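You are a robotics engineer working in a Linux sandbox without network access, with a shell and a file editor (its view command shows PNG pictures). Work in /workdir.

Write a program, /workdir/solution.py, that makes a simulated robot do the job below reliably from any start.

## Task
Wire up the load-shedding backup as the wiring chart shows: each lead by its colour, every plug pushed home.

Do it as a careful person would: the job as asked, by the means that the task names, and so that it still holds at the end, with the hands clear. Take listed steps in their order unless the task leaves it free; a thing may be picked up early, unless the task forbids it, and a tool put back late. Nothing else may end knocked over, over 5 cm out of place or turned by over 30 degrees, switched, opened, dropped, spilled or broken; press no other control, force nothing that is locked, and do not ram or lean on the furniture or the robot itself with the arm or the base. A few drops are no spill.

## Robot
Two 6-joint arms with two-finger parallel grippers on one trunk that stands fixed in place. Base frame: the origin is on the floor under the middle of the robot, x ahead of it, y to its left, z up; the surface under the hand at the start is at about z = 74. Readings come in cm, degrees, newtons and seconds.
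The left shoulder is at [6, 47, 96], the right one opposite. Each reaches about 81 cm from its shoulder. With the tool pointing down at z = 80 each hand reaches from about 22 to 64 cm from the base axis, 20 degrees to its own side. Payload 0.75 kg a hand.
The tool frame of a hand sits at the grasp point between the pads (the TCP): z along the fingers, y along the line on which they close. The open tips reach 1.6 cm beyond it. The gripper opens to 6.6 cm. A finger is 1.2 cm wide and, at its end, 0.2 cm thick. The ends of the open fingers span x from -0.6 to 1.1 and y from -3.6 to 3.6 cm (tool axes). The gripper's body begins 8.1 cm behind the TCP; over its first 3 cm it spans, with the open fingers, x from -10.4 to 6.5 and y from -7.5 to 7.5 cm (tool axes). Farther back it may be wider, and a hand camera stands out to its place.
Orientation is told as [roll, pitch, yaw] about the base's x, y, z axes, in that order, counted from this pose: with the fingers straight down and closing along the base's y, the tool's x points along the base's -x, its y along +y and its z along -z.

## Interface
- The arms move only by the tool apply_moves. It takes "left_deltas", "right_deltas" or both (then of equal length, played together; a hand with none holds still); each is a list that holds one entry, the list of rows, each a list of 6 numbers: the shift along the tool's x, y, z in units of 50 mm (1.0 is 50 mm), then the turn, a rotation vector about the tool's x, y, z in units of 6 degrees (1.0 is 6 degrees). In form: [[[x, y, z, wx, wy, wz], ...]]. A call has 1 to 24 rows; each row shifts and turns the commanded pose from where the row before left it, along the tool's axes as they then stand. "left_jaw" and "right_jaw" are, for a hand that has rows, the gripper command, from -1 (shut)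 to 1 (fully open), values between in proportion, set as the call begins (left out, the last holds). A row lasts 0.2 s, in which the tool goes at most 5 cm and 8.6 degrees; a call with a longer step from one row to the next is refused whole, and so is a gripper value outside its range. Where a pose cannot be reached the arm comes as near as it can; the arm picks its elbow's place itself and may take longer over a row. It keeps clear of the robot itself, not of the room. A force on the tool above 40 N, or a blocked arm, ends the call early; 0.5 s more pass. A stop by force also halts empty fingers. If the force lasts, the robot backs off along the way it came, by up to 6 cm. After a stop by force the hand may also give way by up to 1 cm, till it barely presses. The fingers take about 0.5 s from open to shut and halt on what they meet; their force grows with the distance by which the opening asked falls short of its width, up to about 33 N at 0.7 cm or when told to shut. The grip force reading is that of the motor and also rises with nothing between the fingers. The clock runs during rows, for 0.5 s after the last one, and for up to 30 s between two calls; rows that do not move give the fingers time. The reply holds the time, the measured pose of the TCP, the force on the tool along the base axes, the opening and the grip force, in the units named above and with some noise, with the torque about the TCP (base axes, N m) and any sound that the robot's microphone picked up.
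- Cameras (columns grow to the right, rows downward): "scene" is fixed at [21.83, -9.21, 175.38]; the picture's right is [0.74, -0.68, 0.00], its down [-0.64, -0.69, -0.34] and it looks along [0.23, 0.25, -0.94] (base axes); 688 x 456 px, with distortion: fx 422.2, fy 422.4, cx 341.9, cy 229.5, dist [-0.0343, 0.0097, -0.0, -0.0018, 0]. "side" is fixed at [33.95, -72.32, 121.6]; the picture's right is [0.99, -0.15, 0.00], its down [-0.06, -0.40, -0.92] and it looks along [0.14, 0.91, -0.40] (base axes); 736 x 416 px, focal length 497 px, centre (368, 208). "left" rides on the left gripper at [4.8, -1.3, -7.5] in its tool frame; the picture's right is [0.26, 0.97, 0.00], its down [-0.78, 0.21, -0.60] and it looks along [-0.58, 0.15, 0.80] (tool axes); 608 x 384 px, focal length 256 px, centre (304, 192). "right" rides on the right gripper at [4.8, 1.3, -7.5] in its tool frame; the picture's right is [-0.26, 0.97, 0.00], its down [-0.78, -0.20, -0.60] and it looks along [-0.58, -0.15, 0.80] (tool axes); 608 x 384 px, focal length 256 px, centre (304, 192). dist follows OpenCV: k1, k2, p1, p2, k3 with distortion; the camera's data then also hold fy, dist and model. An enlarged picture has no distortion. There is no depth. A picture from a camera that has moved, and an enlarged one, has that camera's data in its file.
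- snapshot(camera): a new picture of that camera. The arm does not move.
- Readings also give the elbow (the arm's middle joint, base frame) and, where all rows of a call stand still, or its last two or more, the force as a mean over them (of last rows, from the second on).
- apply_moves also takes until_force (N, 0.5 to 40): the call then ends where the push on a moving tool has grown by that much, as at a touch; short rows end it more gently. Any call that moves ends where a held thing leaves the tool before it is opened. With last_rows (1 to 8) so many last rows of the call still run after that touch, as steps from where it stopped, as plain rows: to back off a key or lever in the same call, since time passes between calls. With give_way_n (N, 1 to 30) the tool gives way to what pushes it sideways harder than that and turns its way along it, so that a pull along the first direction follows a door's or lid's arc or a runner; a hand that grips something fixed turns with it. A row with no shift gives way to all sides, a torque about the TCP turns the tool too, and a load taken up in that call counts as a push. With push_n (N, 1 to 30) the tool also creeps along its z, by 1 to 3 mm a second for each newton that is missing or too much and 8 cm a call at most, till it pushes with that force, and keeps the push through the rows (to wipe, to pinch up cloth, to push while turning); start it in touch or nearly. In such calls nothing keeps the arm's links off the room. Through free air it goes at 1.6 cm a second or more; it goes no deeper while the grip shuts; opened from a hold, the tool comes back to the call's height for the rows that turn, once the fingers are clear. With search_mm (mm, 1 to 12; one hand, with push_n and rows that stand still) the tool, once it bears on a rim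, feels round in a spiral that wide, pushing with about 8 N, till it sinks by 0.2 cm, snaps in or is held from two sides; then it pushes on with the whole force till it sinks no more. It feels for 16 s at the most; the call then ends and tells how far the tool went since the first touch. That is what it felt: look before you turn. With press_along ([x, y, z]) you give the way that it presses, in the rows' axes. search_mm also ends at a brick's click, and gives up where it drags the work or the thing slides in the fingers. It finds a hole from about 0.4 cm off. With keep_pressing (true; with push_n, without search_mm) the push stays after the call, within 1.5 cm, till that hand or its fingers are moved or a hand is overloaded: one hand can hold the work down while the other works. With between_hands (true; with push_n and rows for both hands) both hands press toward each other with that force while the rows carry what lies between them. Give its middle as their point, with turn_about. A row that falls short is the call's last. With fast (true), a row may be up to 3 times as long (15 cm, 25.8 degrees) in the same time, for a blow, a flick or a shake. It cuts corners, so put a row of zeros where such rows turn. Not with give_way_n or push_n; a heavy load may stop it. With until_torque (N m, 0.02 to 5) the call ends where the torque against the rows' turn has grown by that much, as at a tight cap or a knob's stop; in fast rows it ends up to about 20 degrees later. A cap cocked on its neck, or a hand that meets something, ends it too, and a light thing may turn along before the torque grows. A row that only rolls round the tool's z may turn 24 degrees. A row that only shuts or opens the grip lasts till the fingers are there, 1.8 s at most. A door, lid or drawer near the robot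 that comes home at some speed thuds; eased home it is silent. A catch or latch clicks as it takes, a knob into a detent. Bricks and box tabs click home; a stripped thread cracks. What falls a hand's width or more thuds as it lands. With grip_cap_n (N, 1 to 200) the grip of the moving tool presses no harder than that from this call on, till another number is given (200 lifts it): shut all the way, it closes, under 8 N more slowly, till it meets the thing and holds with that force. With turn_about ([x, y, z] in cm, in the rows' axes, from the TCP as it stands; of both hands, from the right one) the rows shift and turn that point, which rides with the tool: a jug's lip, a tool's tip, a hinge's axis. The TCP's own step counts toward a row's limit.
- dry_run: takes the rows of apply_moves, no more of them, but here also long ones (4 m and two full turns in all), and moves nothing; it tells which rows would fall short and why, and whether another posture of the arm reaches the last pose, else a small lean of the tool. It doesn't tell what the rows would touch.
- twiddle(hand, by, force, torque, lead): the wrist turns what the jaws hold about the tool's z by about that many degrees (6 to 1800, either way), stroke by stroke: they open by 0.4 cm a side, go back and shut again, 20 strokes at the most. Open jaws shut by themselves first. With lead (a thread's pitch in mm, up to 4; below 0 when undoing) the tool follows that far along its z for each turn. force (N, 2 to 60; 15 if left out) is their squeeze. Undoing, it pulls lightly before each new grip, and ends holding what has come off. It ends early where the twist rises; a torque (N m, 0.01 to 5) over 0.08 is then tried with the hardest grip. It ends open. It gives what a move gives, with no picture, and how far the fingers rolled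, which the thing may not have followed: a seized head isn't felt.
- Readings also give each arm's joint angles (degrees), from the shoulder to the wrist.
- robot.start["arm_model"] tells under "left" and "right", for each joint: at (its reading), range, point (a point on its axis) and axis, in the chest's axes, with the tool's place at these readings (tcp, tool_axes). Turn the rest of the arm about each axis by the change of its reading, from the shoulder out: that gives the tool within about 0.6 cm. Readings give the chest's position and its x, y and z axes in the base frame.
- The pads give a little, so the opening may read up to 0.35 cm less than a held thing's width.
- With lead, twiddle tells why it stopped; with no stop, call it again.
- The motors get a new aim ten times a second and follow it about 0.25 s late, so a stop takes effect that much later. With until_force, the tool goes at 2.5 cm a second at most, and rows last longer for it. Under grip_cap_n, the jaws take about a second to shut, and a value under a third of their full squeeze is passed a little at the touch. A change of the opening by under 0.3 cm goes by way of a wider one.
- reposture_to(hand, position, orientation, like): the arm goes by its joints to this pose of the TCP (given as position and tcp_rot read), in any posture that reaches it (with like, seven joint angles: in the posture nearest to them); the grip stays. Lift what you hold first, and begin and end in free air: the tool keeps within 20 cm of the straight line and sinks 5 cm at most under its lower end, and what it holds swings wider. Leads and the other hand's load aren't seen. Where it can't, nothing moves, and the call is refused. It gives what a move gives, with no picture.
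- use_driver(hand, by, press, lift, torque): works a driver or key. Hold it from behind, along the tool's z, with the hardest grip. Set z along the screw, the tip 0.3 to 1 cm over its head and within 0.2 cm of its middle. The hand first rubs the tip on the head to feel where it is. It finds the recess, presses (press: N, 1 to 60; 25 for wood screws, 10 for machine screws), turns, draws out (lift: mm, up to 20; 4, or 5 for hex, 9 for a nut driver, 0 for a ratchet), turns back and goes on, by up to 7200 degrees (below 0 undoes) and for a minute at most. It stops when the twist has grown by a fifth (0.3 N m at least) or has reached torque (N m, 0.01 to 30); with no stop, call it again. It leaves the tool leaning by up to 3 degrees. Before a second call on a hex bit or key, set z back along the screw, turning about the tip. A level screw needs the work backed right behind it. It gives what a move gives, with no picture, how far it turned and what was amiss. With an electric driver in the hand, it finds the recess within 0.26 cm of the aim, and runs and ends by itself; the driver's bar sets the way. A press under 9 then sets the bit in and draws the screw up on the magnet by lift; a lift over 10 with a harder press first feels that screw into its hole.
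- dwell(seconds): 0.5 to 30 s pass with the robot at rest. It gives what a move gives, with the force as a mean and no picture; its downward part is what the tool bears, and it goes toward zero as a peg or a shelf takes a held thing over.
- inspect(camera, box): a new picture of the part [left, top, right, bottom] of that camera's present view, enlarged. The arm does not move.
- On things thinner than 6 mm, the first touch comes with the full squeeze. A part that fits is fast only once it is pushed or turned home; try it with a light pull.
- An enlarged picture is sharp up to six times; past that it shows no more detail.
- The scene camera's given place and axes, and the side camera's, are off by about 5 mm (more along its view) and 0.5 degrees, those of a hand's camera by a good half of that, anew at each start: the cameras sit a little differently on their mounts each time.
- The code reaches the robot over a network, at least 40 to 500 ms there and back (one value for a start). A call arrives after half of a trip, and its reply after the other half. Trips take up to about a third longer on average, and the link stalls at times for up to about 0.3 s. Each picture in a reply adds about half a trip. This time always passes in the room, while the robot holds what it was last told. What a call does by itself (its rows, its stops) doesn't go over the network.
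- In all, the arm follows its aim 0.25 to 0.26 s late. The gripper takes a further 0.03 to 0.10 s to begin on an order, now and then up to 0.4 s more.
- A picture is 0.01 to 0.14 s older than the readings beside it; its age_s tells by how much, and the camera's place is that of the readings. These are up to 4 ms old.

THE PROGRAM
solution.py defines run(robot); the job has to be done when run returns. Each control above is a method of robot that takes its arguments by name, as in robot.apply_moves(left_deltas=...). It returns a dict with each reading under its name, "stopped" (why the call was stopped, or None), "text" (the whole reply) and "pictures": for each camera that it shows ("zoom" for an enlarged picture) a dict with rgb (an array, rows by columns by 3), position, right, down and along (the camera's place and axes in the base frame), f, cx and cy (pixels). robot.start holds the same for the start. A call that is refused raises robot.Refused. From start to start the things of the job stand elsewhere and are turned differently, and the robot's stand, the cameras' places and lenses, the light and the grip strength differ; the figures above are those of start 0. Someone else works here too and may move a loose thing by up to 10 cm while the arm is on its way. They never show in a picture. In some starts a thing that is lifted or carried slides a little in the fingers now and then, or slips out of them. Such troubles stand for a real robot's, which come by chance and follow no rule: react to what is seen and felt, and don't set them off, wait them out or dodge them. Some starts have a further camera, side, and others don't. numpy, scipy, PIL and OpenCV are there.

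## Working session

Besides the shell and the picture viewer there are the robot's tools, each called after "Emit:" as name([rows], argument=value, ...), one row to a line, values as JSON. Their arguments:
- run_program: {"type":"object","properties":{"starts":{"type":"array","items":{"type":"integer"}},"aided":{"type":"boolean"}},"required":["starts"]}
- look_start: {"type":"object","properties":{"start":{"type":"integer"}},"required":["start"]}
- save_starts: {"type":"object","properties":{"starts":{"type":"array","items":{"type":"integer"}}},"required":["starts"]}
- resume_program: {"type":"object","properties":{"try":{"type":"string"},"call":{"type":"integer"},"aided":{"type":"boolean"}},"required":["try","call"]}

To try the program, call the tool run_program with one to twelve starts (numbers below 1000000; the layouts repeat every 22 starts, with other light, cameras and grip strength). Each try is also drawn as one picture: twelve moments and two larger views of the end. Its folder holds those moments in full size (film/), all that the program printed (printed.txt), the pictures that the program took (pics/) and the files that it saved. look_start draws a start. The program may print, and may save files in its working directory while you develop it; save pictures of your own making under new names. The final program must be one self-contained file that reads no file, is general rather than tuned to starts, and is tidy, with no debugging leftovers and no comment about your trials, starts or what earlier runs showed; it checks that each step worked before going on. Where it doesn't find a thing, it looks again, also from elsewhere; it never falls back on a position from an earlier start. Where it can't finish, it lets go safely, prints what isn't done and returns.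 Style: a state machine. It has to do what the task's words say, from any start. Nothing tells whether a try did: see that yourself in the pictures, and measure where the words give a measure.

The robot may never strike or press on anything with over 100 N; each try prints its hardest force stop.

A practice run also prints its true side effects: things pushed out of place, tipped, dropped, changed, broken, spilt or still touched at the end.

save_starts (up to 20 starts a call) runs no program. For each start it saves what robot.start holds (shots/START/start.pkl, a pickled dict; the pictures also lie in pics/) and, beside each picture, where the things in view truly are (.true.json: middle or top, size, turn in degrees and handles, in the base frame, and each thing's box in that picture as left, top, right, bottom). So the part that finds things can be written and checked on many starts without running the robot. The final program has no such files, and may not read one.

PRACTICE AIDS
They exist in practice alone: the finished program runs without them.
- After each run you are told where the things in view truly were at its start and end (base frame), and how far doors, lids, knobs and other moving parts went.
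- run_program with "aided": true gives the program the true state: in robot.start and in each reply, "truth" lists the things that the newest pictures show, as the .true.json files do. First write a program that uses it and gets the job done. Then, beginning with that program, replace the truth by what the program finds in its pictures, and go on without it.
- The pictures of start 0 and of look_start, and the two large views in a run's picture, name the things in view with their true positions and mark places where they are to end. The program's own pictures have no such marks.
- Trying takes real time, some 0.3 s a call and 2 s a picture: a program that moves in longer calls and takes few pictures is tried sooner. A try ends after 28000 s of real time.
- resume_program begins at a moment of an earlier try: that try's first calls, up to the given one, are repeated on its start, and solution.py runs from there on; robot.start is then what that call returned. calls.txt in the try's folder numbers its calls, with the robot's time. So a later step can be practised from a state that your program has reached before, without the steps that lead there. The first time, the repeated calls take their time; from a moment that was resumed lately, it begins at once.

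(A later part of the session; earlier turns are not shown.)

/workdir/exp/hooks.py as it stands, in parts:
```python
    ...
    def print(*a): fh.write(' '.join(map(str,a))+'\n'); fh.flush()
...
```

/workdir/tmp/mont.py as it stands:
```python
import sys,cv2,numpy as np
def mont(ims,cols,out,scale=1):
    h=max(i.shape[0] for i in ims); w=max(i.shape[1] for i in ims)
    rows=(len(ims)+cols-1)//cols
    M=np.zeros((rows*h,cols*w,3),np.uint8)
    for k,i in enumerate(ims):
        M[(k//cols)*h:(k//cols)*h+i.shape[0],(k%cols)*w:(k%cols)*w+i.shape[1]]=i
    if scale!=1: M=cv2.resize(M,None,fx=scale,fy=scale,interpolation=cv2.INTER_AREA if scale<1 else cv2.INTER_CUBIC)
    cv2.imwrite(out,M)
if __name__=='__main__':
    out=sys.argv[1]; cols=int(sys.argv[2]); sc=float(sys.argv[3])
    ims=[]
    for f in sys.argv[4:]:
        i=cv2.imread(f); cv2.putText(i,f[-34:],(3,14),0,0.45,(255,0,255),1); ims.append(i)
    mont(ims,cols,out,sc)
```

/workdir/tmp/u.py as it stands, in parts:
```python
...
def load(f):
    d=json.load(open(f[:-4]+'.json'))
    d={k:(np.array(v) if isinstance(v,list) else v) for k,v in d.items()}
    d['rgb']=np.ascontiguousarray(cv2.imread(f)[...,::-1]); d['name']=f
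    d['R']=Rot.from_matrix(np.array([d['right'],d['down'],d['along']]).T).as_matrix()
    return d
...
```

```bash
cd /workdir && head -c 29000 src/g_job.py
```

```text
# ---------------------------------------------------------------------------- the job

TRAVEL_Z, CARRY_Z = 12.0, 7.5
PATIENCE = 14       # setbacks with one lead before it is left undone


def seat(socket):
    """The pose of a plug that is home in the socket."""
    return Pose(np.eye(3), [0, SOCKETS[socket][0], SOCKET_HEIGHT])


def shape_for(socket):
    return SHAPES[SOCKETS[socket][1]]


@dataclass
class Errand:
    """One trip of one plug: to its socket, or only to a better place on the table."""
    plug: Sighting
    socket: str
    by_cord: bool = False
    place: Pose = None      # where the plug is to be laid down, if not going to its socket
    arm: Arm = None
    pitch: float = 0.0
    cord: tuple = None      # a frame where the cord lies free, and how far behind the plug
    held: Pose = None       # the plug in the hand's frame
    pushes: int = 0

    @property
    def shape(self):
        return self.plug.shape

    @property
    def colour(self):
        return self.plug.colour

    def grasp(self, pitch, behind=5.5):
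        """The hand's pose in the plug's frame. A plug that points back is taken from its front."""
        if not self.by_cord:
            return self.shape.grasp(pitch)
        about = euler(0, 0, 180 if abs(self.plug.pose.heading) > 100 else 0)
        return Pose(about, [-behind, 0, 0]) @ self.shape.grasp(pitch, -0.5)

    def holds(self):
        """Whether the fingers stand as far apart as what they should hold is wide."""
        if self.by_cord:
            return 0.12 < self.arm.width < 0.95
        return abs(self.arm.width + 0.12 - self.shape.width) < 0.16

    def hand_for(self, gap):
        """The hand's pose that puts the held plug's nose so far in front of its socket."""
        return seat(self.socket).shifted(-(gap + self.shape.nose) * AHEAD) @ self.held.inverse()


class Job:
    """The state machine. Each state does one step, checks it and returns the next state."""

    def __init__(self, robot):
        self.robot = robot
        self.fronts = Fronts()
        self.arms = [Arm(robot, side) for side in ("left", "right")]
        self.active = None
        self.errand = None
        self.loose = {colour: [] for colour in WIRING}
        self.home = set()
        self.troubles = dict.fromkeys(WIRING, 0)
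        self.failures_in_a_row = dict.fromkeys(WIRING, 0)
        self.checked = False

    # ---- what is known

    def empty_sockets(self, colour):
        return [socket for socket in WIRING[colour] if socket not in self.home]

    def open_leads(self):
        return [colour for colour in WIRING if self.empty_sockets(colour) and self.troubles[colour] < PATIENCE]

    def missing(self):
        return [colour for colour in self.open_leads()
                if len(self.loose[colour]) < len(self.empty_sockets(colour))]

    def sight(self, scene, colour):
        """The loose plugs of a colour in a picture; they replace what was known of them."""
        view, sockets = scene.view, self.empty_sockets(colour)
        seated = [view.project(seat(socket)([-1.4, 0, 0])) for socket in WIRING[colour] if socket in self.home]
        seen = [plug for plug in scene.plugs(colour, sorted({SOCKETS[socket][1] for socket in sockets}))
                if all(np.linalg.norm(view.project(plug.middle) - pixel)
                       > 1.5 * view.f / np.linalg.norm(plug.middle - view.pose.p) for pixel in seated)]
        older = [old for old in self.loose[colour]
                 if all(np.linalg.norm(old.middle - new.middle) > 4.5 for new in seen)]
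        self.loose[colour] = (seen + older)[:len(sockets)]
        return seen[:len(sockets)]

    def forget(self, plug):
        self.loose[plug.colour] = [other for other in self.loose[plug.colour] if other is not plug]

    def take_bearings(self, arm, view, spread=spread_of(0.8, 2.0), reaches=(1.2, 0.4, 0.2)):
        """Correct the arm's readings by the fronts in a picture; False if too little of them shows."""
        camera, _, agreeing = self.fronts.fit(view, view.pose, spread, reaches)
        if agreeing >= 7:
            arm.correct(camera)
            view.pose = camera
        return agreeing >= 7

    # ---- plans

    def best_way(self, grasps, start, end, liked):
        """The arm and the pitch that bring a plug from one pose to another most easily, or None."""
        ways = [(min(room, arm.room(end @ grasp), 7), arm, pitch)
                for arm in self.arms for pitch, grasp in grasps.items()
                for room in [arm.room(start @ grasp)] if room > 2]
        ways = [way for way in ways if way[0] > 2]
        return max(ways, key=lambda way: way[0] - 0.12 * abs(way[2] - liked))[1:] if ways else None

    def way_home(self, start, socket):
        """The way into the socket. Over the phone's handset the hand must not stand too steeply."""
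        pitches = range(-44, -19 if socket.startswith("PHONE") else -15, 4)
        return self.best_way({pitch: shape_for(socket).grasp(pitch) for pitch in pitches}, start, seat(socket), -28)

    def way_to(self, place):
        errand = self.errand
        return self.best_way({pitch: errand.grasp(pitch) for pitch in range(0, -41, -8)}, errand.plug.level, place, -12)

    def first_usable(self, places):
        """The first place that the plug can be brought to, if possible one that leads on to its socket."""
        second_best = None
        for place in places:
            if self.way_to(place):
                if self.way_home(place, self.errand.socket):
                    return place
                second_best = second_best or place
        return second_best

    def pair_up(self, colour):
        """The next plug of a lead and its socket, chosen so that the lead is not crossed over itself."""
        plugs, sockets = sorted(self.loose[colour], key=lambda plug: -plug.middle[1]), self.empty_sockets(colour)
        if len(plugs) == 1:
            return plugs[0], sockets[0]
        if plugs[0].shape is not shape_for(sockets[0]) and plugs[1].shape is not shape_for(sockets[1]):
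            plugs.reverse()
        spans = SOCKETS[sockets[0]][0] - plugs[1].middle[1], plugs[0].middle[1] - SOCKETS[sockets[1]][0]
        first = int(abs(spans[1] - 22) < abs(spans[0] - 22))
        return plugs[first], sockets[first]

    def lead_rank(self, colour):
        """Begun leads come first, then those that will lie over the fewest other plugs."""
        covered = sum(max(0, 4.5 - abs(plug.middle[1] - SOCKETS[socket][0]))
                      for other in self.open_leads() if other != colour
                      for plug in self.loose[other] for socket in self.empty_sockets(colour))
        begun = len(self.loose[colour]) == 1 or (self.errand and self.errand.colour == colour)
        return self.troubles[colour] // 5, not begun, covered

    # ---- moves that several states share

    def use(self, arm):
        """Make this the working arm, with the other one out of its way."""
        if self.active not in (None, arm):
            self.park(self.active)
        self.active = arm

    def rise(self, arm, opening=None):
        """Up to travelling height, clear of the devices."""
        here = arm.pose
        if here.p[2] < TRAVEL_Z - 2:
            lifted = drawn_back(here, 0, np.clip(6.0 - here.p[2], 0, None)).shifted(2 * UP)
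            arm.go(lifted, arm.upright([min(lifted.p[0], -7), lifted.p[1], TRAVEL_Z]), opening=opening)
        arm.unwind()

    def park(self, arm):
        self.rise(arm)
        arm.go(tool_at([31, 36 * arm.outward, TABLE_Z + 24] + arm.offset, -8))

    def view_from(self, arm, pose, at=None, zoom=1.0):
        """Bring the open hand to a pose high over the table and take a picture."""
        self.use(arm)
        self.rise(arm)
        arm.go(pose, opening=6.6)
        view = arm.look(at, zoom)
        self.take_bearings(arm, view)
        return view

    def look_over(self, y, x=-19.0, z=22.0, pitch=-14):
        """A wide picture of the table about this y, which brings the loose plugs up to date."""
        arm = max(self.arms, key=lambda arm: (y - arm.offset[1]) * arm.outward)
        point = [max(x, 30 + arm.offset[0]), y, z]
        scene = Scene(self.view_from(arm, tool_at(point, pitch, -14 * arm.outward)))
        arm.table_tint = scene.table
        return scene

    def gap_at(self, arm, socket):
        """How far the right plug stands off the socket's front, as seen from here; None if it has none."""
        shape, home = shape_for(socket), seat(socket)
        colour = next(colour for colour in WIRING if socket in WIRING[colour])
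        scene = Scene(arm.look(home(shape.middle), 4), arm.table_tint)
        outline = Outline(scene.view, shape, scene.others(colour, "white"))
        pose, support = outline.best_fit(home, spread_of([0.4, 0.07, 0.07], [3, 2, 2]), np.outer([-0.5, -1.0], np.eye(6)[0]))
        hole = home(grid([0], [-0.25, 0, 0.25], [-0.12, 0, 0.12]))
        if support > 0.7 and scene.share(scene.masks[colour], pose(grid([-2.2, -1.4, -0.6], [-0.3, 0.3], [0.3]))) > 0.3:
            return -pose.p[0]
        return 0.0 if scene.share(scene.masks[colour] | scene.others(colour, "white"), hole) > 0.5 else None

    def watch_pose(self, y):
        """The hand's pose from which the fronts about this y and the plugs in them are seen."""
        return tool_at([-7, y, 13], -28)

    # ---- the states

    def find_row(self):
        """Each arm learns where its camera sits on the hand and where the row of devices is."""
        for arm in self.arms:
            arm.go(tool_at([-24, 34 * arm.outward, 24], 0), opening=6.6)
        for arm in self.arms:
            eyes = []
            for y in (34, 29, 39, 24, 44):
                arm.go(tool_at([-24, y * arm.outward, 24], 0))
                view = arm.look(arm.pose([TIP_BACK, 0, TIP_REACH]), 2.2)
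                eye = camera_on_hand(view, arm.mount, arm.width)
                if eye and any(np.linalg.norm(eye.p - other.p) < 0.1 for other in eyes):
                    arm.eye = eye
                    break
                eyes += [eye] if eye else []
            else:
                raise GiveUp(f"the {arm.side} camera does not show the fingertips")
        for arm in self.arms:
            self.use(arm)
            for x, y, pitch in ((-21, 20, -45), (-27, 14, -48), (-18, 28, -40), (-27, 30, -55)):
                arm.go(tool_at([x, y * arm.outward, 18], pitch))
                camera, _, agreeing = self.fronts.search(arm.look())
                if agreeing >= 25:
                    arm.correct(camera)
                    break
            else:
                raise GiveUp(f"the {arm.side} camera does not show the row of devices")
        return self.survey

    def survey(self):
        """Look over the table, place by place, till every loose plug has been seen."""
        near = self.errand.plug.middle[1] if self.errand else -40
        for ys, x, z, pitch in (((-33, -11, 11, 33), -19, 22, -14), ((-26, -8, 8, 26), -19, 22, 2),
                                ((-38, -20, -3, 3, 20, 38), -14, 18, -26)):
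            for y in sorted(np.add(ys, self.active.offset[1]), key=lambda y: abs(y - near)):
                if not self.missing():
                    return self.choose
                scene = self.look_over(y, x, z, pitch)
                for colour in self.open_leads():
                    self.sight(scene, colour)
        for colour in self.missing():
            self.troubles[colour] += 5
            print(f"A {colour} plug is nowhere to be seen.")
        return self.choose

    def choose(self):
        """Decide what comes next."""
        if any("pop" in arm.sounds for arm in self.arms) or not (self.open_leads() or self.checked):
            return self.check
        if not self.open_leads():
            return self.finish
        if self.missing():
            return self.survey
        colour = min(self.open_leads(), key=self.lead_rank)
        self.errand = Errand(*self.pair_up(colour), by_cord=self.failures_in_a_row[colour] % 3 == 2)
        return self.plan

    def plan(self):
        """Take the plug straight to its socket if one hand can, else find it a better place."""
        errand = self.errand
        way = None if errand.by_cord else self.way_home(errand.plug.level, errand.socket)
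        if not way:
            return self.stage
        errand.arm, errand.pitch = way
        return self.locate

    def stage(self):
        """Find a clear spot on the table from which the plug can go on."""
        errand = self.errand
        middle, nearest = errand.plug.middle, 36 + self.active.offset[0]
        headings = (-90, 90) if abs(errand.plug.pose.heading) > 100 and errand.by_cord else (0, -25, 25)
        rough = grid(np.arange(-9, nearest, -4), np.arange(-42, 43, 3), headings[:2])
        rough = rough[np.argsort(np.linalg.norm(rough[:, :2] - middle[:2], axis=1))]
        aim = self.first_usable(errand.shape.lying(spot, spot[2]) for spot in rough)
        if aim is None:
            if errand.by_cord:
                raise Setback(f"no hand reaches the {errand.colour} plug")
            errand.by_cord = True
            return self.stage
        scene = self.look_over(aim.p[1], aim.p[0] - 9)
        places = [errand.shape.lying(spot, spot[2])
                  for spot in grid(np.arange(-6.5, nearest, -1.5), aim.p[1] + np.arange(-14, 15), headings)]
        clear = scene.clearance(np.array([place(grid([0.5, -1.4, -3.5], [0], [0])) for place in places])).min(1)
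        worth = np.minimum(clear, 3.5) - [0.06 * np.linalg.norm(place.p - aim.p) + 0.004 * abs(place.heading)
                                          for place in places]
        errand.place = self.first_usable(places[k] for k in np.argsort(-worth)[:150]) or aim
        errand.arm, errand.pitch = self.way_to(errand.place)
        return self.locate

    def locate(self):
        """Look at the plug along the line on which the fingers will come down."""
        errand = self.errand
        arm, old = errand.arm, errand.plug
        heading = heading_of(old.level @ errand.grasp(errand.pitch))
        pose = arm.facing(old.middle, 22, min(errand.pitch + 25, 4), heading, 25)
        scene = Scene(self.view_from(arm, pose, old.middle, 1.4))
        self.forget(old)
        seen = self.sight(scene, old.colour)
        if not seen:
            raise Setback(f"the {old.colour} plug is not where it was seen")
        errand.plug = plug = min(seen, key=lambda plug: np.linalg.norm(plug.middle - old.middle))
        if np.linalg.norm((plug.middle - old.middle)[:2]) > 3 or abs(wrap(plug.pose.heading - old.pose.heading)) > 20:
            self.troubles[old.colour] += 0.3
            return self.choose
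        if plug.shape is not shape_for(errand.socket):
            self.troubles[old.colour] += 0.3
            errand.socket = next(other for other in WIRING[old.colour] if other != errand.socket)
            errand.place = None
            return self.plan
        arm.offset[2] -= plug.middle[2] - plug.shape.height / 2
        if errand.by_cord:
            errand.cord = scene.free_cord(plug)
            return self.pick_cord
        if scene.entangled(plug):
            errand.by_cord = True
            return self.stage
        return self.pick

    def pick(self):
        """Slide the fingers down beside the plug, looking once more on the way, and shut them."""
        errand = self.errand
        arm, shape, lying, grasp = errand.arm, errand.shape, errand.plug.level, errand.grasp(errand.pitch)
        arm.go(drawn_back(lying @ grasp, 0, 5.0), opening=shape.width + CLEARANCE)
        arm.go(drawn_back(lying @ grasp, 0, 3.6), pace=0.5)
        arm.glide(drawn_back(lying @ grasp, 0, 1.9))
        scene = Scene(arm.look(lying(shape.middle), 2.5), arm.table_tint)
        outline = Outline(scene.view, shape, arm.near_finger(scene.view) | scene.others(errand.colour, "white"))
        seen, support = outline.fit(lying, lying, spread_of([0.6, 0.6, 0.5], [2, 2, 8]), (0.5, 0.3, 0.2, 0.1))
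        if support < 0.6:
            raise Setback(f"the {errand.colour} plug no longer lies where it was seen")
        arm.offset[2] -= seen(shape.middle)[2] - shape.height / 2
        lying = shape.lying(seen(shape.middle), seen.heading)
        arm.glide(drawn_back(lying @ grasp, 0, 0.7))
        arm.glide(lying @ grasp)
        arm.grip(0)
        errand.held = Pose(grasp.inverse().R, (arm.pose.inverse() @ lying).p * [1, 0, 1])
        return self.carry

    def pick_cord(self):
        """Pinch the cord behind the plug, with the fingertips on the table."""
        errand = self.errand
        arm, (spot, behind) = errand.arm, errand.cord
        grasp = errand.grasp(errand.pitch, behind)
        hand = Pose(spot.R, [*spot([behind, 0, 0])[:2], errand.shape.height / 2]) @ grasp
        arm.go(drawn_back(hand, 0, 5.0), opening=1.8)
        arm.go(drawn_back(hand, 0, 3.6), pace=0.5)
        arm.glide(drawn_back(hand, 0, 1.9))
        arm.glide(drawn_back(hand, 0, 0.4))
        arm.press(-UP, 2)
        arm.grip(0)
        errand.held = grasp.inverse()
        return self.carry

    def carry(self):
        """Draw the plug out, lift it and bring it over the other leads to its socket or its new place."""
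        errand = self.errand
        arm, here = errand.arm, errand.arm.pose
        if not errand.holds():
            raise Setback(f"the fingers shut to {arm.width} cm, not on the {errand.colour} lead")
        self.forget(errand.plug)
        height = CARRY_Z + (np.linalg.norm(errand.held.p) if errand.by_cord else 0)
        if errand.place:
            heading = heading_of(errand.place @ errand.held.inverse())
            over = [arm.upright([*errand.place(errand.shape.middle)[:2], height], heading)]
        else:
            over = [arm.upright([-8.5, 0.9 * seat(errand.socket).p[1], height])]
        out = drawn_back(here, 0 if errand.by_cord else 2.2, 0).shifted(0.6 * UP)
        up = drawn_back(out, 0, 3.5)
        arm.go(here.shifted(0.6 * UP), out, up,
               arm.upright([min(up.p[0], -8), up.p[1], height], heading_of(here)), *over, pace=2.0)
        if not errand.holds():
            raise Setback(f"the {errand.colour} plug slipped out of the fingers")
        return self.put_down if errand.place else self.align

    def put_down(self):
        """Lay the held plug on the table and let go."""
        errand = self.errand
        arm, goal = errand.arm, errand.place @ errand.held.inverse()
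        arm.go(goal.shifted(1.8 * UP), pace=1.0)
        arm.glide(goal.shifted(0.2 * UP))
        arm.grip(arm.width + CLEARANCE)
        errand.held = None
        errand.plug = Sighting(errand.colour, errand.shape, errand.place)
        self.loose[errand.colour].insert(0, errand.plug)
        self.troubles[errand.colour] += 0.5
        self.failures_in_a_row[errand.colour] += errand.by_cord and self.failures_in_a_row[errand.colour] % 3 == 2
        self.rise(arm)
        return self.choose

    def measure_hold(self):
        """Find how the plug sits in the fingers; returns how far its nose is past the socket's mouth."""
        errand = self.errand
        arm, shape = errand.arm, errand.shape
        scene = Scene(arm.look((arm.pose @ errand.held)(shape.middle), 3), arm.table_tint)
        expected = arm.pose @ errand.held
        outline = Outline(scene.view, shape, arm.near_finger(scene.view) | scene.others(errand.colour, "white"))
        slides = np.diag([0.5, 0, 0.35, 0, 0.25, 0])[[0, 2, 4]]
        pose, support = outline.best_fit(expected, spread_of([0.3, 0.04, 0.2], [0.7, 6, 0.7], expected.R), [*slides, *-slides])
        if not errand.holds():
            raise Setback(f"the {errand.colour} plug is no longer between the fingers")
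        if support < 0.65:
            pose = expected
        errand.held = arm.pose.inverse() @ pose
        hand = errand.hand_for(-shape.nose)
        if hand([TIP_FRONT, 0, TIP_REACH])[0] > -0.15 or not 0.2 < hand.R[0, 2] < 0.8 or arm.spare(hand) < 0:
            raise Setback(f"the {errand.colour} plug has slid in the fingers")
        return pose([shape.nose, 0, 0])[0]

    def align(self):
        """Take bearings from above the socket, then bring the nose up to the hole in a few legs."""
        errand = self.errand
        arm = errand.arm
        y = seat(errand.socket).p[1]
        for x, share, z in ((-6.0, 0.9, 11.0), (-8.0, 0.78, 13.0)):
            poses = [tool_at([x, share * y, z], pitch) for pitch in (-34, -30, -26, -22, -40)]
            arm.go(max(poses, key=lambda pose: min(arm.spare(pose), 4)), pace=2.0)
            if self.take_bearings(arm, arm.look(), spread_of(1.2, 3.0), (1.6, 0.8, 0.4, 0.2)):
                break
        else:
            raise Setback(f"the front of {errand.socket} is not seen")
        arm.go(errand.hand_for(4.4).shifted(3.0 * UP), errand.hand_for(4.6), errand.hand_for(3.6), pace=1.5)
        self.measure_hold()
        arm.glide(errand.hand_for(2.4))
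        arm.glide(errand.hand_for(1.3))
        self.take_bearings(arm, arm.look(), spread_of(0.3, 1.0), (0.8, 0.4, 0.2))
        self.measure_hold()
        arm.glide(errand.hand_for(0.6))
        arm.glide(errand.hand_for(0.2))
        return self.push

    def push(self):
        """Push the plug in till it snaps home."""
        errand = self.errand
        arm = errand.arm
        errand.pushes += 1
        if arm.press(AHEAD, 20, 4 + 2 * errand.pushes):
            return self.release
        if self.measure_hold() > 0.25 and (arm.press(AHEAD, 30, 2) or self.measure_hold() > errand.shape.nose - 0.1):
            return self.release
        arm.go(arm.pose.shifted(-2.5 * AHEAD), errand.hand_for(3.5).shifted(2 * UP), pace=0.8)
        if errand.pushes == 3:
            raise Setback(f"the {errand.colour} plug does not go into {errand.socket}")
        return self.align

    def release(self):
        """Let go, draw back and see that the plug stays home."""
        errand = self.errand
        arm = errand.arm
        arm.grip(errand.shape.width + CLEARANCE)
        errand.held = None
        arm.go(drawn_back(arm.pose, 0, 3.5), pace=1.2)
        self.view_from(arm, self.watch_pose(seat(errand.socket).p[1]))
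        return self.judge(arm, errand.socket) or self.choose

    def judge(self, arm, socket):
        """Note whether the socket's plug is home; returns the state that mends it if it is only loose."""
        colour = next(colour for colour in WIRING if socket in WIRING[colour])
        gap = self.gap_at(arm, socket)
        if gap is not None and gap < 0.25:
            self.home.add(socket)
            self.failures_in_a_row[colour] = 0
            return None
        print(f"The {colour} plug is not home in {socket}.")
        self.home.discard(socket)
        self.troubles[colour] += 1
        self.checked = False
        if gap is None or self.troubles[colour] >= PATIENCE:
            return None
        self.errand = Errand(Sighting(colour, shape_for(socket), seat(socket).shifted(-gap * AHEAD)), socket)
        return self.regrip

    def regrip(self):
        """Take hold again of a plug that hangs in its socket."""
        errand = self.errand
        way = self.way_home(errand.plug.pose, errand.socket)
        if not way:
            raise Setback(f"no hand reaches {errand.socket}")
        errand.arm, errand.pitch = arm, pitch = way
        hand = errand.plug.pose @ errand.grasp(pitch)
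        self.view_from(arm, self.watch_pose(hand.p[1]))
        arm.go(drawn_back(hand, 0, 5.0), opening=errand.shape.width + CLEARANCE)
        arm.go(drawn_back(hand, 0, 3.6), pace=0.5)
        for distance in (1.9, 0.7, 0):
            arm.glide(drawn_back(hand, 0, distance))
        arm.grip(0)
        errand.held = errand.grasp(pitch).inverse()
        if not errand.holds():
            raise Setback(f"the fingers shut to {arm.width} cm, not on the {errand.colour} plug")
        return self.push

    def check(self):
        """Look along the row at every plug that should be home."""
        for name, device in DEVICES.items():
            sockets = [socket for socket in SOCKETS if socket in self.home and socket.startswith(name)]
            if sockets:
                arm = max(self.arms, key=lambda arm: (device.y - arm.offset[1]) * arm.outward)
                self.view_from(arm, self.watch_pose(device.y))
            for socket in sockets:
                mend = self.judge(arm, socket)
                if mend:
                    return mend
        for arm in self.arms:
            arm.sounds.clear()
        self.checked = not self.open_leads()
        return self.choose

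    def recover(self):
        """After a setback: lay down what the hand holds, rise and choose afresh."""
        errand, arm = self.errand, self.active
        arm.aim = arm.read
        if errand:
            self.troubles[errand.colour] += 1
            self.failures_in_a_row[errand.colour] += 1
        if errand and errand.held:
            here, held, errand.held = arm.pose, errand.held, None
            if here.p[2] > 3 and arm.width > 0.12:
                back = here.shifted([min(-10 - here.p[0], 0), 0, 0])
                arm.go(back, pace=1.0)
                down = arm.upright([*back.p[:2], TIP_REACH + 1.2], heading_of(back))
                arm.go(down, pace=1.0)
                self.forget(errand.plug)
            arm.grip(arm.width + CLEARANCE)
        self.rise(arm)
        return self.choose

    def finish(self):
        """Hands clear of everything."""
        self.park(self.active)
        return None

    def work(self):
        state = self.find_row
        for _ in range(600):
            try:
                state = state()
            except Setback as setback:
                print(f"Setback: {setback}.")
                state = self.recover
            if state is None:
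                break
        for colour in WIRING:
            for socket in self.empty_sockets(colour):
                print(f"Not done: the {colour} lead is not plugged into {socket}.")
```

```bash
cd /workdir && cat exp/hooks.py exp/dbg.py exp/short.py build.sh tmp/S.py tmp/sum.py src/z_run.py; ls runs | tail -14; ls runs/020_start6 | head -20
```

```text
import numpy as np, cv2, pickle, os, functools, traceback, time
from scipy.spatial.transform import Rotation
STATES='find_row survey choose plan stage locate pick pick_cord carry put_down align push release regrip check recover finish'.split()
def run(G,robot,tmax=1100,**kw):
    fh=open('trace.txt','w')
    def print(*a): fh.write(' '.join(map(str,a))+'\n'); fh.flush()
    G['print']=print
    np.set_printoptions(suppress=True,precision=2,linewidth=200)
    Job,Arm,Outline,Fronts,Scene=G['Job'],G['Arm'],G['Outline'],G['Fronts'],G['Scene']
    os.makedirs('dbg',exist_ok=True); st={'n':0,'state':'','calls':0,'panel':0,'sup':0}; LOG=[]
    f2=lambda a:'['+' '.join('%.2f'%v for v in a)+']'
    f1=lambda a:'['+' '.join('%.1f'%v for v in a)+']'
    ang=lambda P:Rotation.from_matrix(P.R).as_euler('xyz',degrees=True)
    def wrap(cls,name):
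        def deco(g):
            f=getattr(cls,name); setattr(cls,name,functools.wraps(f)(lambda *a,**k:g(f,*a,**k)))
        return deco
    for name in [n for n in STATES if hasattr(Job,n)]:
        def g(f,self,name=name):
            st['state']=name; e=self.errand; t=max(a.reply['time_s'] for a in self.arms)
            if t>tmax and name=='choose': print('TMAX'); return self.finish
            if name=='locate': print(f'== {e.plug.colour} -> {e.socket} at',f1(e.plug.middle[:2]),'h %.0f'%e.plug.pose.heading,'t',t,'call',st['calls'],'CORD' if e.by_cord else '')
            elif name in('pick','pick_cord'): print(' '+name,e.arm.side,e.pitch,'at',f1(e.plug.middle),'h %.0f sc %.2f'%(e.plug.pose.heading,e.plug.score),'SHIFT to '+f1(e.place.p[:2])+' h %.0f'%e.place.heading if e.place else '','pic',st['n'])
            elif name=='carry' and (e.by_cord or not e.holds()): print('   width',e.arm.width)
            elif name not in('choose','align','carry','push','release','plan','put_down'): print('--',name,'t',t,'pic',st['n'])
            return f(self)
        wrap(Job,name)(g)
    def save(v): cv2.imwrite(f'dbg/{v.n:03d}.jpg',v.im,[cv2.IMWRITE_JPEG_QUALITY,85])
    @wrap(Arm,'look')
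    def _(f,self,*a,**k):
        v=f(self,*a,**k); st['n']+=1; st['calls']+=1; v.n=st['n']; v.im=np.ascontiguousarray(v.rgb[...,::-1]).copy()
        cv2.putText(v.im,f"{v.n} {st['state']} {self.side}",(3,378),0,.5,(255,0,255)); save(v); j=st['job']; e=j.errand
        LOG.append(dict(n=v.n,call=st['calls'],state=st['state'],side=self.side,rgb=cv2.imencode('.png',v.rgb)[1],f=v.f,c=v.centre,R=v.pose.R,p=v.pose.p,tR=self.pose.R,tp=self.pose.p,w=self.width,q=self.angles,fits=[],tint=self.table_tint,home=set(j.home),socket=e and e.socket,colour=e and e.colour))
        return v
    @wrap(Job,'take_bearings')
    def _(f,self,arm,v,*a,**k):
        p0=arm.pose; r=f(self,arm,v,*a,**k); LOG[v.n-1].update(R2=v.pose.R,p2=v.pose.p,agree=st['panel'])
        if st['state']=='align': print('   bear n%d'%st['panel'],f2(arm.pose.p-p0.p),'pic',v.n)
        return r
    @wrap(Outline,'fit')
    def _(f,self,pose,prior,spread,*a,**k):
        P,s=f(self,pose,prior,spread,*a,**k); v=self.view
        LOG[v.n-1]['fits'].append((self.shape.kind,pose.R,pose.p,P.R,P.p,s,v.pose.R,v.pose.p))
        if s>.45 or st['state'] not in('survey','locate'):
            for part in (self.shape.body,self.shape.boot): cv2.polylines(v.im,[(self._hull(part,P)[1]*16).round().astype(np.int32)],True,(255,0,255),1,cv2.LINE_AA,4)
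            cv2.putText(v.im,'%.2f'%s,tuple((v.project(P.p)+[15,0]).astype(int).tolist()),0,.45,(255,255,0)); save(v)
        st['sup']=s; st['fit']=P
        return P,s
    @wrap(Outline,'best_fit')
    def _(f,self,*a,**k):
        r=f(self,*a,**k); st['sup']=r[1]; return r
    @wrap(Scene,'free_cord')
    def _(f,self,plug,*a,**k):
        r=f(self,plug,*a,**k); v=self.view
        cv2.polylines(v.im,[v.project(r[0](np.array([[-1,-1,0],[1,-1,0],[1,1,0],[-1,1,0]])*[.6,.9,0])).round().astype(np.int32)],True,(0,255,255),1); save(v)
        print('   cord at',f1(r[0].p[:2]),'h %.0f behind %.1f'%(r[0].heading,r[1])); return r
    @wrap(Scene,'entangled')
    def _(f,self,plug,*a,**k):
        r=f(self,plug,*a,**k)
        if r: print('   ENTANGLED',r,'pic',st['n'])
        return r
    @wrap(Fronts,'fit')
    def _(f,self,*a,**k):
        r=f(self,*a,**k); st['panel']=r[2]; return r
    @wrap(Job,'measure_hold')
    def _(f,self,*a,**k):
        e=self.errand
        try: return f(self,*a,**k)
        finally:
            d=e.shape.grasp(e.pitch)@e.held; P=e.arm.pose@e.held
            print('   hold s%.2f'%st['sup'],f2(d.p),'pitch %.0f'%ang(d)[1],'nose',f2(P([e.shape.nose,0,0])-G['seat'](e.socket).p),f1(ang(P)),'pic',st['n'])
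    @wrap(Job,'gap_at')
    def _(f,self,arm,socket,*a,**k):
        r=f(self,arm,socket,*a,**k); LOG[-1]['socket']=socket; print('   gap',socket,r if r is None else '%.2f'%r,'n%d s%.2f'%(st['panel'],st['sup']),'pic',st['n']); return r
    @wrap(Arm,'press')
    def _(f,self,*a,**k):
        e=st['job'].errand; e0=self.pose.p-e.hand_for(0).p if e.held else self.pose.p; p0=self.pose.p; t0=self.reply['time_s']; r=f(self,*a,**k)
        print('   press',a[1:],'from',f2(e0),'went',f2(self.pose.p-p0),'SNAP' if r else 'no','%.0fs'%(self.reply['time_s']-t0),'q45',self.angles[4:6],'' if r else (self.reply['stopped'] or '')[:120],[l for l in self.reply['text'].split('\n') if 'heard' in l and l.strip()!='heard: snap'] or ''); return r
    @wrap(Arm,'_send')
    def _(f,self,aims,*a,**k):
        n=len(self.sounds); r=f(self,aims,*a,**k); st['calls']+=(len(aims)+23)//24
        if self.sounds[n:] and 'push_n' not in k: print('   !!',st['state'],self.sounds[n:],'call',st['calls'])
        return r
    @wrap(Arm,'_follow')
    def _(f,self,aims,*a,**k):
        try: return f(self,aims,*a,**k)
        except G['Setback']:
            print('   miss',st['state'],f2(aims[-1].minus(self.read)),'at',f1(self.pose.p),'rows',len(aims),'q',self.angles,'|',' '.join(l for l in self.reply['text'].split('\n') if not l.startswith(('left_','right_','chest','time_s')))[:300]); raise
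    st['job']=j=Job(robot); t0=time.process_time()
    try: j.work()
    except Exception: print(traceback.format_exc()[-1200:])
    finally: print('END t',max(a.reply['time_s'] for a in j.arms),'pics',st['n'],'cpu %.0f'%(time.process_time()-t0),'home',len(j.home)); pickle.dump(LOG,open('log.pkl','wb'))

# ---- development only
import sys as _sys
_sys.path.insert(0,'/workdir/exp')
import hooks as _h
def run(robot):
    _h.run(globals(),robot)

# ---- development only
import sys as _sys
_sys.path.insert(0,'/workdir/exp')
import hooks as _h
def run(robot):
    _h.run(globals(),robot,tmax=170)
#!/bin/bash
# build.sh [extra file]
cd /workdir; cat src/[a-y]_*.py ${1:-src/z_run.py} > solution.py; python3 -m py_compile solution.py && wc -l solution.py
import sys,time,glob,pickle
sys.path.insert(0,'/workdir/tmp')
from u import mont,load,least_squares
exec(compile(''.join(open(f).read() for f in sorted(glob.glob('/workdir/src/[a-z]_*.py'))),'all','exec'))
np.set_printoptions(suppress=True,linewidth=200,precision=2,floatmode='fixed',sign=' ')
KIND={(1.2,1.2):'barrel',(1.7,1.0):'usb-a',(1.5,1.3):'network',(1.4,0.9):'usb-c'}
def draw(view,shape,pose,txt='',im=None,col=(255,0,255)):
    im=np.ascontiguousarray(view.rgb[...,::-1]) if im is None else im
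    O=Outline(view,shape,0)
    for part in (shape.body,shape.boot):
        cv2.polylines(im,[(O._hull(part,pose)[1]*16).round().astype(np.int32)],True,col,1,cv2.LINE_AA,4)
    w,h={'network':(1.17,.8),'usb-a':(1.2,.45),'usb-c':(.84,.26),'barrel':(.55,.55)}[shape.kind]
    q=view.project(pose(np.array([[shape.nose,a*w/2,b*h/2] for a,b in((-1,-1),(-1,1),(1,1),(1,-1))])))
    cv2.polylines(im,[(q*16).round().astype(np.int32)],True,(255,255,0),1,cv2.LINE_AA,4)
    cv2.putText(im,txt,(3,14),0,0.5,(255,0,255),1)
    return im
def logview(e,corrected=True):
    v=View.__new__(View); v.rgb=cv2.imdecode(e['rgb'],1); v.f=e['f']; v.centre=e['c']
    v.pose=v.read=Pose(e['R2'],e['p2']) if corrected and 'R2' in e else Pose(e['R'],e['p']); return v
def maskim(sc):
    im=np.zeros_like(sc.view.rgb); im[sc.dark]=50
    for c,v in dict(white=(255,255,255),blue=(255,80,0),red=(0,0,255),yellow=(0,255,255),green=(0,200,0)).items(): im[sc.masks[c]>0]=v
    return im
def getlog(d): return pickle.load(open(glob.glob(f'/workdir/runs/{d}*/log.pkl')[0],'rb'))
import sys,glob,re
for f in sorted(glob.glob(f'/workdir/runs/{sys.argv[1]}_start*/trace.txt'),key=lambda f:int(re.search(r'start(\d+)',f)[1])):
    L=open(f).read().split('\n'); n=lambda k:sum(k in l for l in L)
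    print('#',f.split('/')[-2],L[-2],'| snaps',n('SNAP'),'shifts',sum('SHIFT' in l and 'pick_cord' not in l for l in L),'cords',n(' pick_cord'),'surveys',n('-- survey'))
    ctx=''
    for l in L:
        if l.startswith('=='): ctx=l[3:].split(' at')[0]+' t'+l.split(' t ')[1].split()[0]
        if any(k in l for k in('Setback','!!','miss','not home','nowhere','Trace','Error','TMAX','Not done')) or ('press' in l and 'SNAP' not in l and '(2,)' not in l): print('   ',ctx,'|',l.strip()[:int(sys.argv[2]) if len(sys.argv)>2 else 150])


def run(robot):
    Job(robot).work()
018_start2
019_start13
019_start18
019_start4
020_start0
020_start1
020_start12
020_start14
020_start18
020_start2
020_start3
020_start4
020_start5
020_start6
calls.txt
dbg
film
film.png
log.pkl
pics
printed.txt
solution.py
trace.txt
```

```bash
cd /workdir && head -c 7000 runs/020_start2/trace.txt
```

```text
-- find_row t 0.0 pic 0
-- survey t 16.0 pic 6
== red -> ROUTER 12 V at [-6.0 2.6] h 42 t 28.3 call 22 
 pick right -28 at [-6.9 0.2 -1.0] h 35 sc 1.00  pic 10
Setback: the red plug no longer lies where it was seen.
-- recover t 41.2 pic 11
== red -> ROUTER 12 V at [-6.9 0.2] h 35 t 43.9 call 30 
 pick right -28 at [-7.1 0.8 0.1] h 38 sc 1.00  pic 12
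   bear n62 [0.11 -0.47 -0.52] pic 14
   hold s0.90 [-0.07 -0.00 -0.02] pitch -2 nose [-3.29 0.08 -0.09] [0.1 -2.0 0.1] pic 15
   bear n29 [0.01 0.09 0.12] pic 16
   hold s0.97 [-0.09 0.00 0.01] pitch -2 nose [-1.45 0.10 0.12] [0.1 -0.6 0.2] pic 17
   press (20, 6) from [-0.18 -0.10 -0.06] went [1.27 0.02 -0.04] SNAP 6s q45 [-25.7  43.2]  
   gap ROUTER 12 V -0.04 n76 s1.00 pic 19
== red -> BATTERY 12 V at [-12.5 7.6] h 35 t 83.5 call 57 
 pick left -28 at [-12.3 9.8 -0.9] h 51 sc 1.00  pic 20
   bear n48 [0.16 -0.17 -0.28] pic 22
   hold s0.94 [0.02 0.01 -0.19] pitch -0 nose [-3.85 0.01 0.15] [-0.0 -0.1 -0.0] pic 23
   bear n20 [0.02 -0.05 0.11] pic 24
   hold s0.94 [-0.01 0.01 -0.18] pitch 0 nose [-1.28 -0.04 0.21] [-0.0 0.5 0.2] pic 25
   press (20, 6) from [-0.32 0.07 -0.18] went [1.43 0.00 0.02] SNAP 4s q45 [-29.7  41.9]  
   gap BATTERY 12 V -0.02 n67 s1.00 pic 27
-- stage t 126.2 pic 27
== blue -> FIBRE 9 V at [-13.3 24.8] h -31 t 128.7 call 87 
 pick left -8 at [-14.2 23.8 -0.1] h -35 sc 0.97 SHIFT to [-5.1 27.0] h 0 pic 29
Setback: the blue plug no longer lies where it was seen.
-- recover t 136.0 pic 30
-- stage t 138.5 pic 30
== blue -> FIBRE 9 V at [-14.2 23.8] h -35 t 139.9 call 96 
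 pick left -8 at [-14.2 23.5 -0.1] h -35 sc 0.96 SHIFT to [-5.1 27.0] h 0 pic 32
Setback: the blue plug no longer lies where it was seen.
-- recover t 146.8 pic 33
-- stage t 149.2 pic 33
== blue -> FIBRE 9 V at [-14.2 23.5] h -35 t 150.6 call 105 CORD
   cord at [-16.7 25.3] h -35 behind 4.6
 pick_cord left -8 at [-14.1 23.5 -0.1] h -35 sc 0.97 SHIFT to [-5.1 27.0] h 0 pic 35
   press (2,) from [-16.69 25.37 2.15] went [0.01 -0.02 -0.44] no 2s q45 [-7.2 26.6]  
   width 0.23
== blue -> FIBRE 9 V at [-6.5 27.0] h 0 t 174.5 call 118 
 pick left -32 at [-6.4 27.7 0.3] h 15 sc 0.99  pic 36
Setback: the blue plug no longer lies where it was seen.
-- recover t 180.9 pic 37
== blue -> FIBRE 9 V at [-6.4 27.7] h 15 t 183.4 call 125 
 pick left -28 at [-6.4 27.8 0.2] h 14 sc 1.00  pic 38
Setback: the blue plug no longer lies where it was seen.
-- recover t 190.0 pic 39
-- stage t 192.4 pic 39
== blue -> FIBRE 9 V at [-6.4 27.8] h 14 t 194.0 call 134 CORD
   cord at [-9.3 26.9] h 15 behind 4.6
 pick_cord left -8 at [-6.2 27.8 -0.2] h 15 sc 1.00 SHIFT to [-9.6 16.0] h 0 pic 41
   press (2,) from [-9.34 26.82 2.67] went [0.00 0.03 0.06] no 2s q45 [-14.6  37.8]  
   width 0.0
Setback: the fingers shut to 0.0 cm, not on the blue lead.
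-- recover t 207.0 pic 41
== yellow -> FIBRE LAN at [-8.8 -21.8] h 6 t 210.2 call 144 
 pick right -28 at [-10.6 -23.7 0.1] h 2 sc 1.00  pic 42
Setback: the yellow plug no longer lies where it was seen.
-- recover t 220.1 pic 43
== yellow -> FIBRE LAN at [-10.6 -23.7] h 2 t 222.3 call 152 
 pick right -28 at [-10.8 -23.6 0.4] h 2 sc 1.00  pic 44
Setback: the yellow plug no longer lies where it was seen.
-- recover t 228.9 pic 45
-- stage t 231.2 pic 45
== yellow -> FIBRE LAN at [-10.8 -23.6] h 2 t 232.6 call 161 CORD
   cord at [-14.0 -23.8] h 2 behind 4.6
 pick_cord right -8 at [-10.8 -23.7 0.2] h 2 sc 0.99 SHIFT to [-6.6 -28.0] h 0 pic 47
   press (2,) from [-14.10 -23.73 2.15] went [-0.03 -0.05 -0.19] no 2s q45 [-13.6  31.2]  
   width 0.22
== yellow -> FIBRE LAN at [-8.0 -28.0] h 0 t 255.9 call 174 
 pick right -28 at [-8.0 -28.1 0.1] h 15 sc 0.99  pic 48
Setback: the yellow plug no longer lies where it was seen.
-- recover t 262.6 pic 49
== yellow -> FIBRE LAN at [-8.0 -28.1] h 15 t 265.1 call 181 
 pick right -20 at [-8.3 -28.1 0.3] h 16 sc 1.00  pic 50
Setback: the yellow plug no longer lies where it was seen.
-- recover t 271.7 pic 51
-- stage t 273.8 pic 51
== yellow -> FIBRE LAN at [-8.3 -28.1] h 16 t 275.6 call 190 CORD
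   cord at [-11.3 -29.0] h 16 behind 4.6
 pick_cord right -8 at [-8.3 -28.1 0.2] h 16 sc 1.00 SHIFT to [-6.7 -22.4] h 25 pic 53
   press (2,) from [-11.75 -29.16 1.86] went [0.05 0.03 0.00] no 2s q45 [-7.7 29.7]  
   width 0.16
== white -> LAMP USB at [-9.6 33.0] h 23 t 299.9 call 203 
 pick left -24 at [-9.4 31.5 0.0] h 20 sc 1.00  pic 54
Setback: the white plug no longer lies where it was seen.
-- recover t 309.4 pic 55
== white -> LAMP USB at [-9.4 31.5] h 20 t 311.8 call 211 
 pick left -24 at [-9.4 31.4 0.7] h 20 sc 1.00  pic 56
Setback: the white plug no longer lies where it was seen.
-- recover t 318.8 pic 57
-- stage t 321.2 pic 57
== white -> LAMP USB at [-9.4 31.4] h 20 t 322.6 call 220 CORD
   cord at [-12.7 30.6] h 20 behind 4.6
 pick_cord left -8 at [-9.7 31.7 -0.2] h 20 sc 1.00 SHIFT to [-8.1 41.0] h 0 pic 59
   press (2,) from [-13.04 30.58 2.08] went [0.01 0.03 -0.11] no 2s q45 [-17.7  32. ]  
   width 0.24
== white -> BATTERY USB at [-7.5 22.0] h 16 t 347.0 call 233 
== white -> BATTERY USB at [-6.8 22.2] h -16 t 349.0 call 235 
 pick left -28 at [-6.8 22.2 0.2] h -17 sc 1.00  pic 61
Setback: the white plug no longer lies where it was seen.
-- recover t 356.7 pic 62
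== white -> BATTERY USB at [-6.8 22.2] h -17 t 359.1 call 242 
 pick left -28 at [-6.8 22.2 0.2] h -17 sc 1.00  pic 63
Setback: the white plug no longer lies where it was seen.
-- recover t 365.7 pic 64
-- stage t 368.0 pic 64
== white -> BATTERY USB at [-6.8 22.2] h -17 t 369.6 call 251 CORD
   cord at [-9.9 23.1] h -16 behind 4.6
 pick_cord left -8 at [-6.8 22.2 0.3] h -16 sc 1.00 SHIFT to [-8.1 17.4] h 0 pic 66
   press (2,) from [-10.21 23.23 2.08] went [0.01 -0.03 -0.35] no 2s q45 [-8.9 36.8]  
   width 0.18
== green -> PHONE LAN at [-9.7 -18.0] h 3 t 392.8 call 264 
 pick right -28 at [-11.4 -19.4 0.0] h 3 sc 1.00  pic 67
Setback: the green plug no longer lies where it was seen.
-- recover t 403.8 pic 68
== green -> PHONE LAN at [-11.4 -19.4] h 3 t 406.0 call 273 
 pick right -24 at [-11.4 -19.5 0.6] h 3 sc 1.00  pic 69
Setback: the green plug no longer lies where it was seen.
-- recover t 412.5 pic 70
-- stage t 414.7 pic 70
== green -> PHONE LAN at [-11.4 -19.5] h 3 t 416.3 call 282 CORD
   cord at [-14.6 -19.5] h 3 behind 4.6
 pick_cord right -8 at [-11.4 -19.3 0.0] h 3 sc 1.00 SHIFT to [-11.1 -14.6] h 0 pic 72
   press (2,) from [-15.04 -19.55 2.14] went [0.00 -0.01 0.01] no 2s q45 [-12.9  35.1]  
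   width 0.2
== green -> PHONE LAN at [-12.5 -14.6] h 0 t 439.6 call 295 
 pick right -24 at [-11.9 -14.9 0.7] h 6 sc 0.98  pic 73
Setback: the green plug no longer lies where it was seen.
-- recover t 446.5 pic 74
== green -> PHONE LAN at [-11.9 -14.9] h 6 t 448.7 call 302 
 pick right -24 at [-12.0 -14.9 0.7] h 7 sc 1.00  pic 75
Setback: the green plug no longer lies where it was seen.
-- recover t 455.5 pic 76
-- stage t 457.9 pic 76
== green -> PHONE LAN at [-12.0 -14.9] h 7 t 459.4 call 311 CORD
   c
```

```bash
cd /workdir && d=runs/020_start2/dbg; python3 tmp/mont.py tmp/m.png 3 0.75 $d/010.jpg $d/011.jpg $d/013.jpg $d/029.jpg $d/030.jpg $d/037.jpg $d/042.jpg $d/043.jpg $d/055.jpg
```

```text
(no output)
```

View /workdir/tmp/m.png

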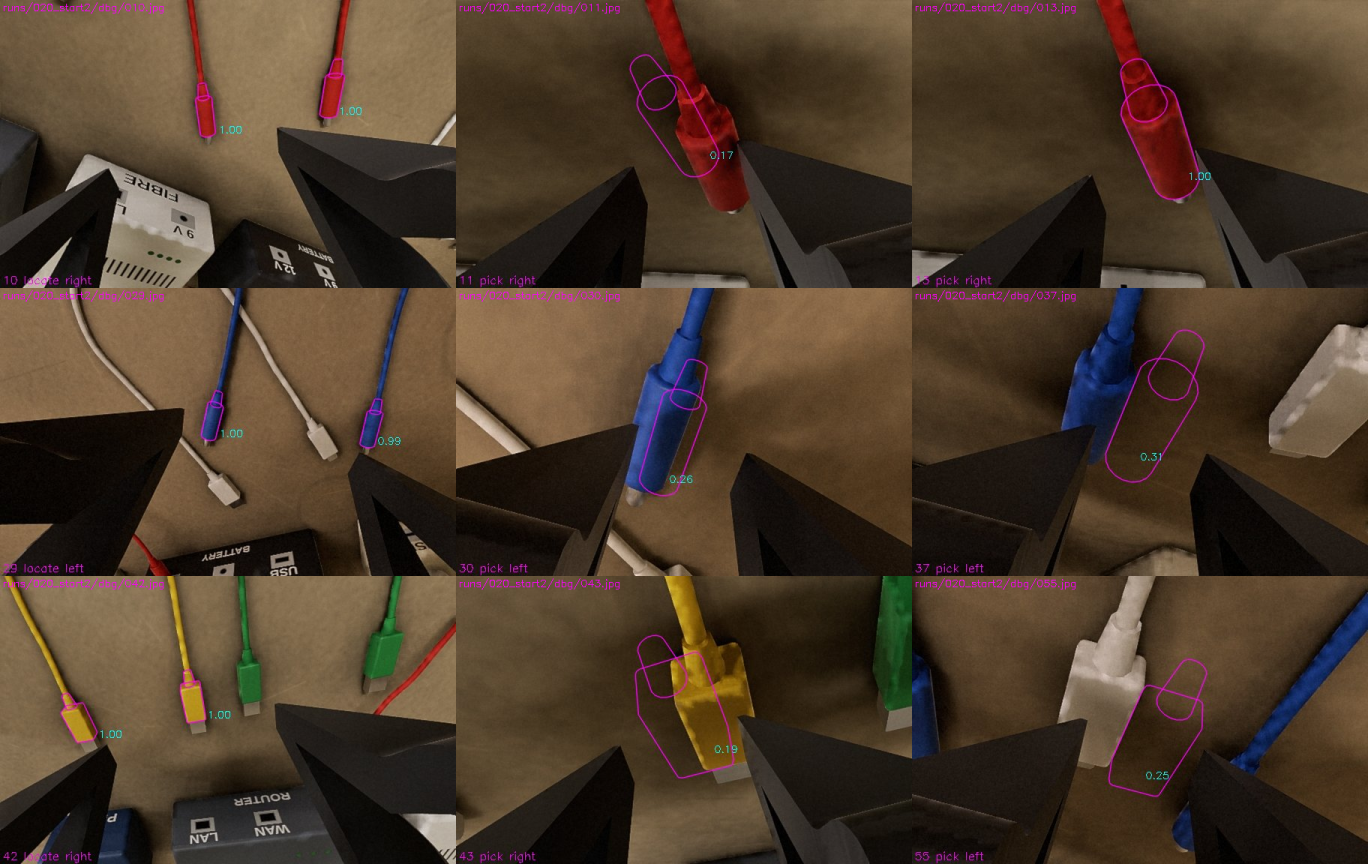

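```bash
cd /workdir && ls runs/020_start2/pics | head -8; ls runs/020_start2/pics | wc -l; cat $(ls runs/020_start2/pics/*.json | sed -n 12p); echo; head -c 900 runs/020_start2/calls.txt; cat kin.py | head -60; python3 -c "
import pickle
s=pickle.load(open('shots/2/start.pkl','rb'))
print(s['arm_model']['left'])"
```

```text
000_left.json
000_left.png
000_right.json
000_right.png
000_scene.json
000_scene.png
000_side.json
000_side.png
366
{"position": [27.99, -11.98, 102.74], "right": [-0.0386, 0.997, 0.0673], "down": [0.618, -0.0291, 0.7857], "along": [0.7853, 0.0719, -0.615], "f": 255.9, "cx": 304.0, "cy": 192.0, "age_s": 0.043}
1 1.8 s apply_moves
2 4.2 s apply_moves
3 4.9 s apply_moves
4 5.0 s inspect
5 6.1 s apply_moves
6 6.2 s inspect
7 7.0 s apply_moves
8 7.1 s inspect
9 8.2 s apply_moves
10 8.2 s inspect
11 10.7 s apply_moves
12 10.8 s snapshot
13 13.8 s apply_moves
14 16.0 s apply_moves
15 16.1 s snapshot
16 18.9 s apply_moves
17 19.0 s snapshot
18 22.0 s apply_moves
19 22.1 s snapshot
20 25.8 s apply_moves
21 28.3 s apply_moves
22 28.4 s snapshot
23 32.4 s apply_moves
24 35.6 s apply_moves
25 35.7 s inspect
26 37.7 s apply_moves
27 38.9 s apply_moves
28 41.2 s apply_moves
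29 41.3 s inspect
30 43.9 s apply_moves
31 45.7 s apply_moves
32 45.8 s inspect
33 47.7 s apply_moves
34 48.9 s apply_moves
35 51.0 s apply_moves
36 51.1 s inspect
37 53.1 s apply_moves
38 54.7 s apply_moves
39 56.2 s apply_moves
40 60.2 s apply_moves
41 62.0 s apply_moves
42 62.1 s snapshot
43 64.1 s apply_moves
44 64.2 s inspect
45 66import numpy as np
from scipy.spatial.transform import Rotation as Rot
IDX=[0,1,3,4,5,6]
class Kin:
    def __init__(s,start,side):
        m=start['arm_model'][side]
        s.at=np.radians(m['at'])[IDX]; s.pt=np.array(m['point'])[IDX]+start['chest position']; s.ax=np.array(m['axis'])[IDX]
        s.ax/=np.linalg.norm(s.ax,axis=1)[:,None]
        s.p0=np.array(m['tcp'])+start['chest position']; s.R0=Rot.from_matrix(np.array(m['tool_axes']).T).as_matrix()
    def fk(s,q):
        R=np.eye(3); t=np.zeros(3); ax=[];pt=[]
        for a,c,d in zip(s.ax,s.pt,q-s.at):
            ax.append(R@a); pt.append(R@c+t)
            Q=Rot.from_rotvec(a*d).as_matrix(); t=R@(c-Q@c)+t; R=R@Q
        p=R@s.p0+t; ax=np.array(ax)
        return p,R@s.R0,np.vstack([np.cross(ax,p-np.array(pt)).T,ax.T])
    def ik(s,p,R,q):
        q=np.array(q,float)
        for i in range(30):
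            pp,RR,J=s.fk(q); e=np.r_[p-pp,Rot.from_matrix(R@RR.T).as_rotvec()]
            if np.abs(e).max()<1e-6: break
            d=np.linalg.solve(J,e); q+=d/max(1,np.abs(d).max()/.3)
        return q
{'at': [42.54, 15.93, 0.0, 84.06, 0.07, 80.67, 42.49], 'range': [[-175.0, 175.0], [-104.0, 70.0], [0.0, 0.0], [2.0, 178.0], [-175.0, 175.0], [-105.0, 126.0], [-175.0, 175.0]], 'point': [[6.0, 47.0, -4.8], [6.0, 47.0, 0.0], [6.0, 47.0, 0.0], [16.28, 37.56, 27.21], [30.8, 24.24, 23.74], [38.05, 17.58, 22.01], [37.96, 17.66, 11.54]], 'axis': [[0.0, 0.0, -1.0], [0.6761, 0.7368, 0.0], [0.0, 0.0, 0.0], [0.6761, 0.7368, 0.0], [-0.7256, 0.6659, 0.1735], [0.676, 0.7369, -0.0012], [0.0092, -0.0069, 0.9999]], 'slides': [False, False, False, False, False, False, False], 'tcp': [37.88, 17.72, 2.04], 'tool_axes': [[-1.0, -0.0001, 0.0084], [0.0, 1.0, 0.0069], [-0.0084, 0.0069, -0.9999]]}
```

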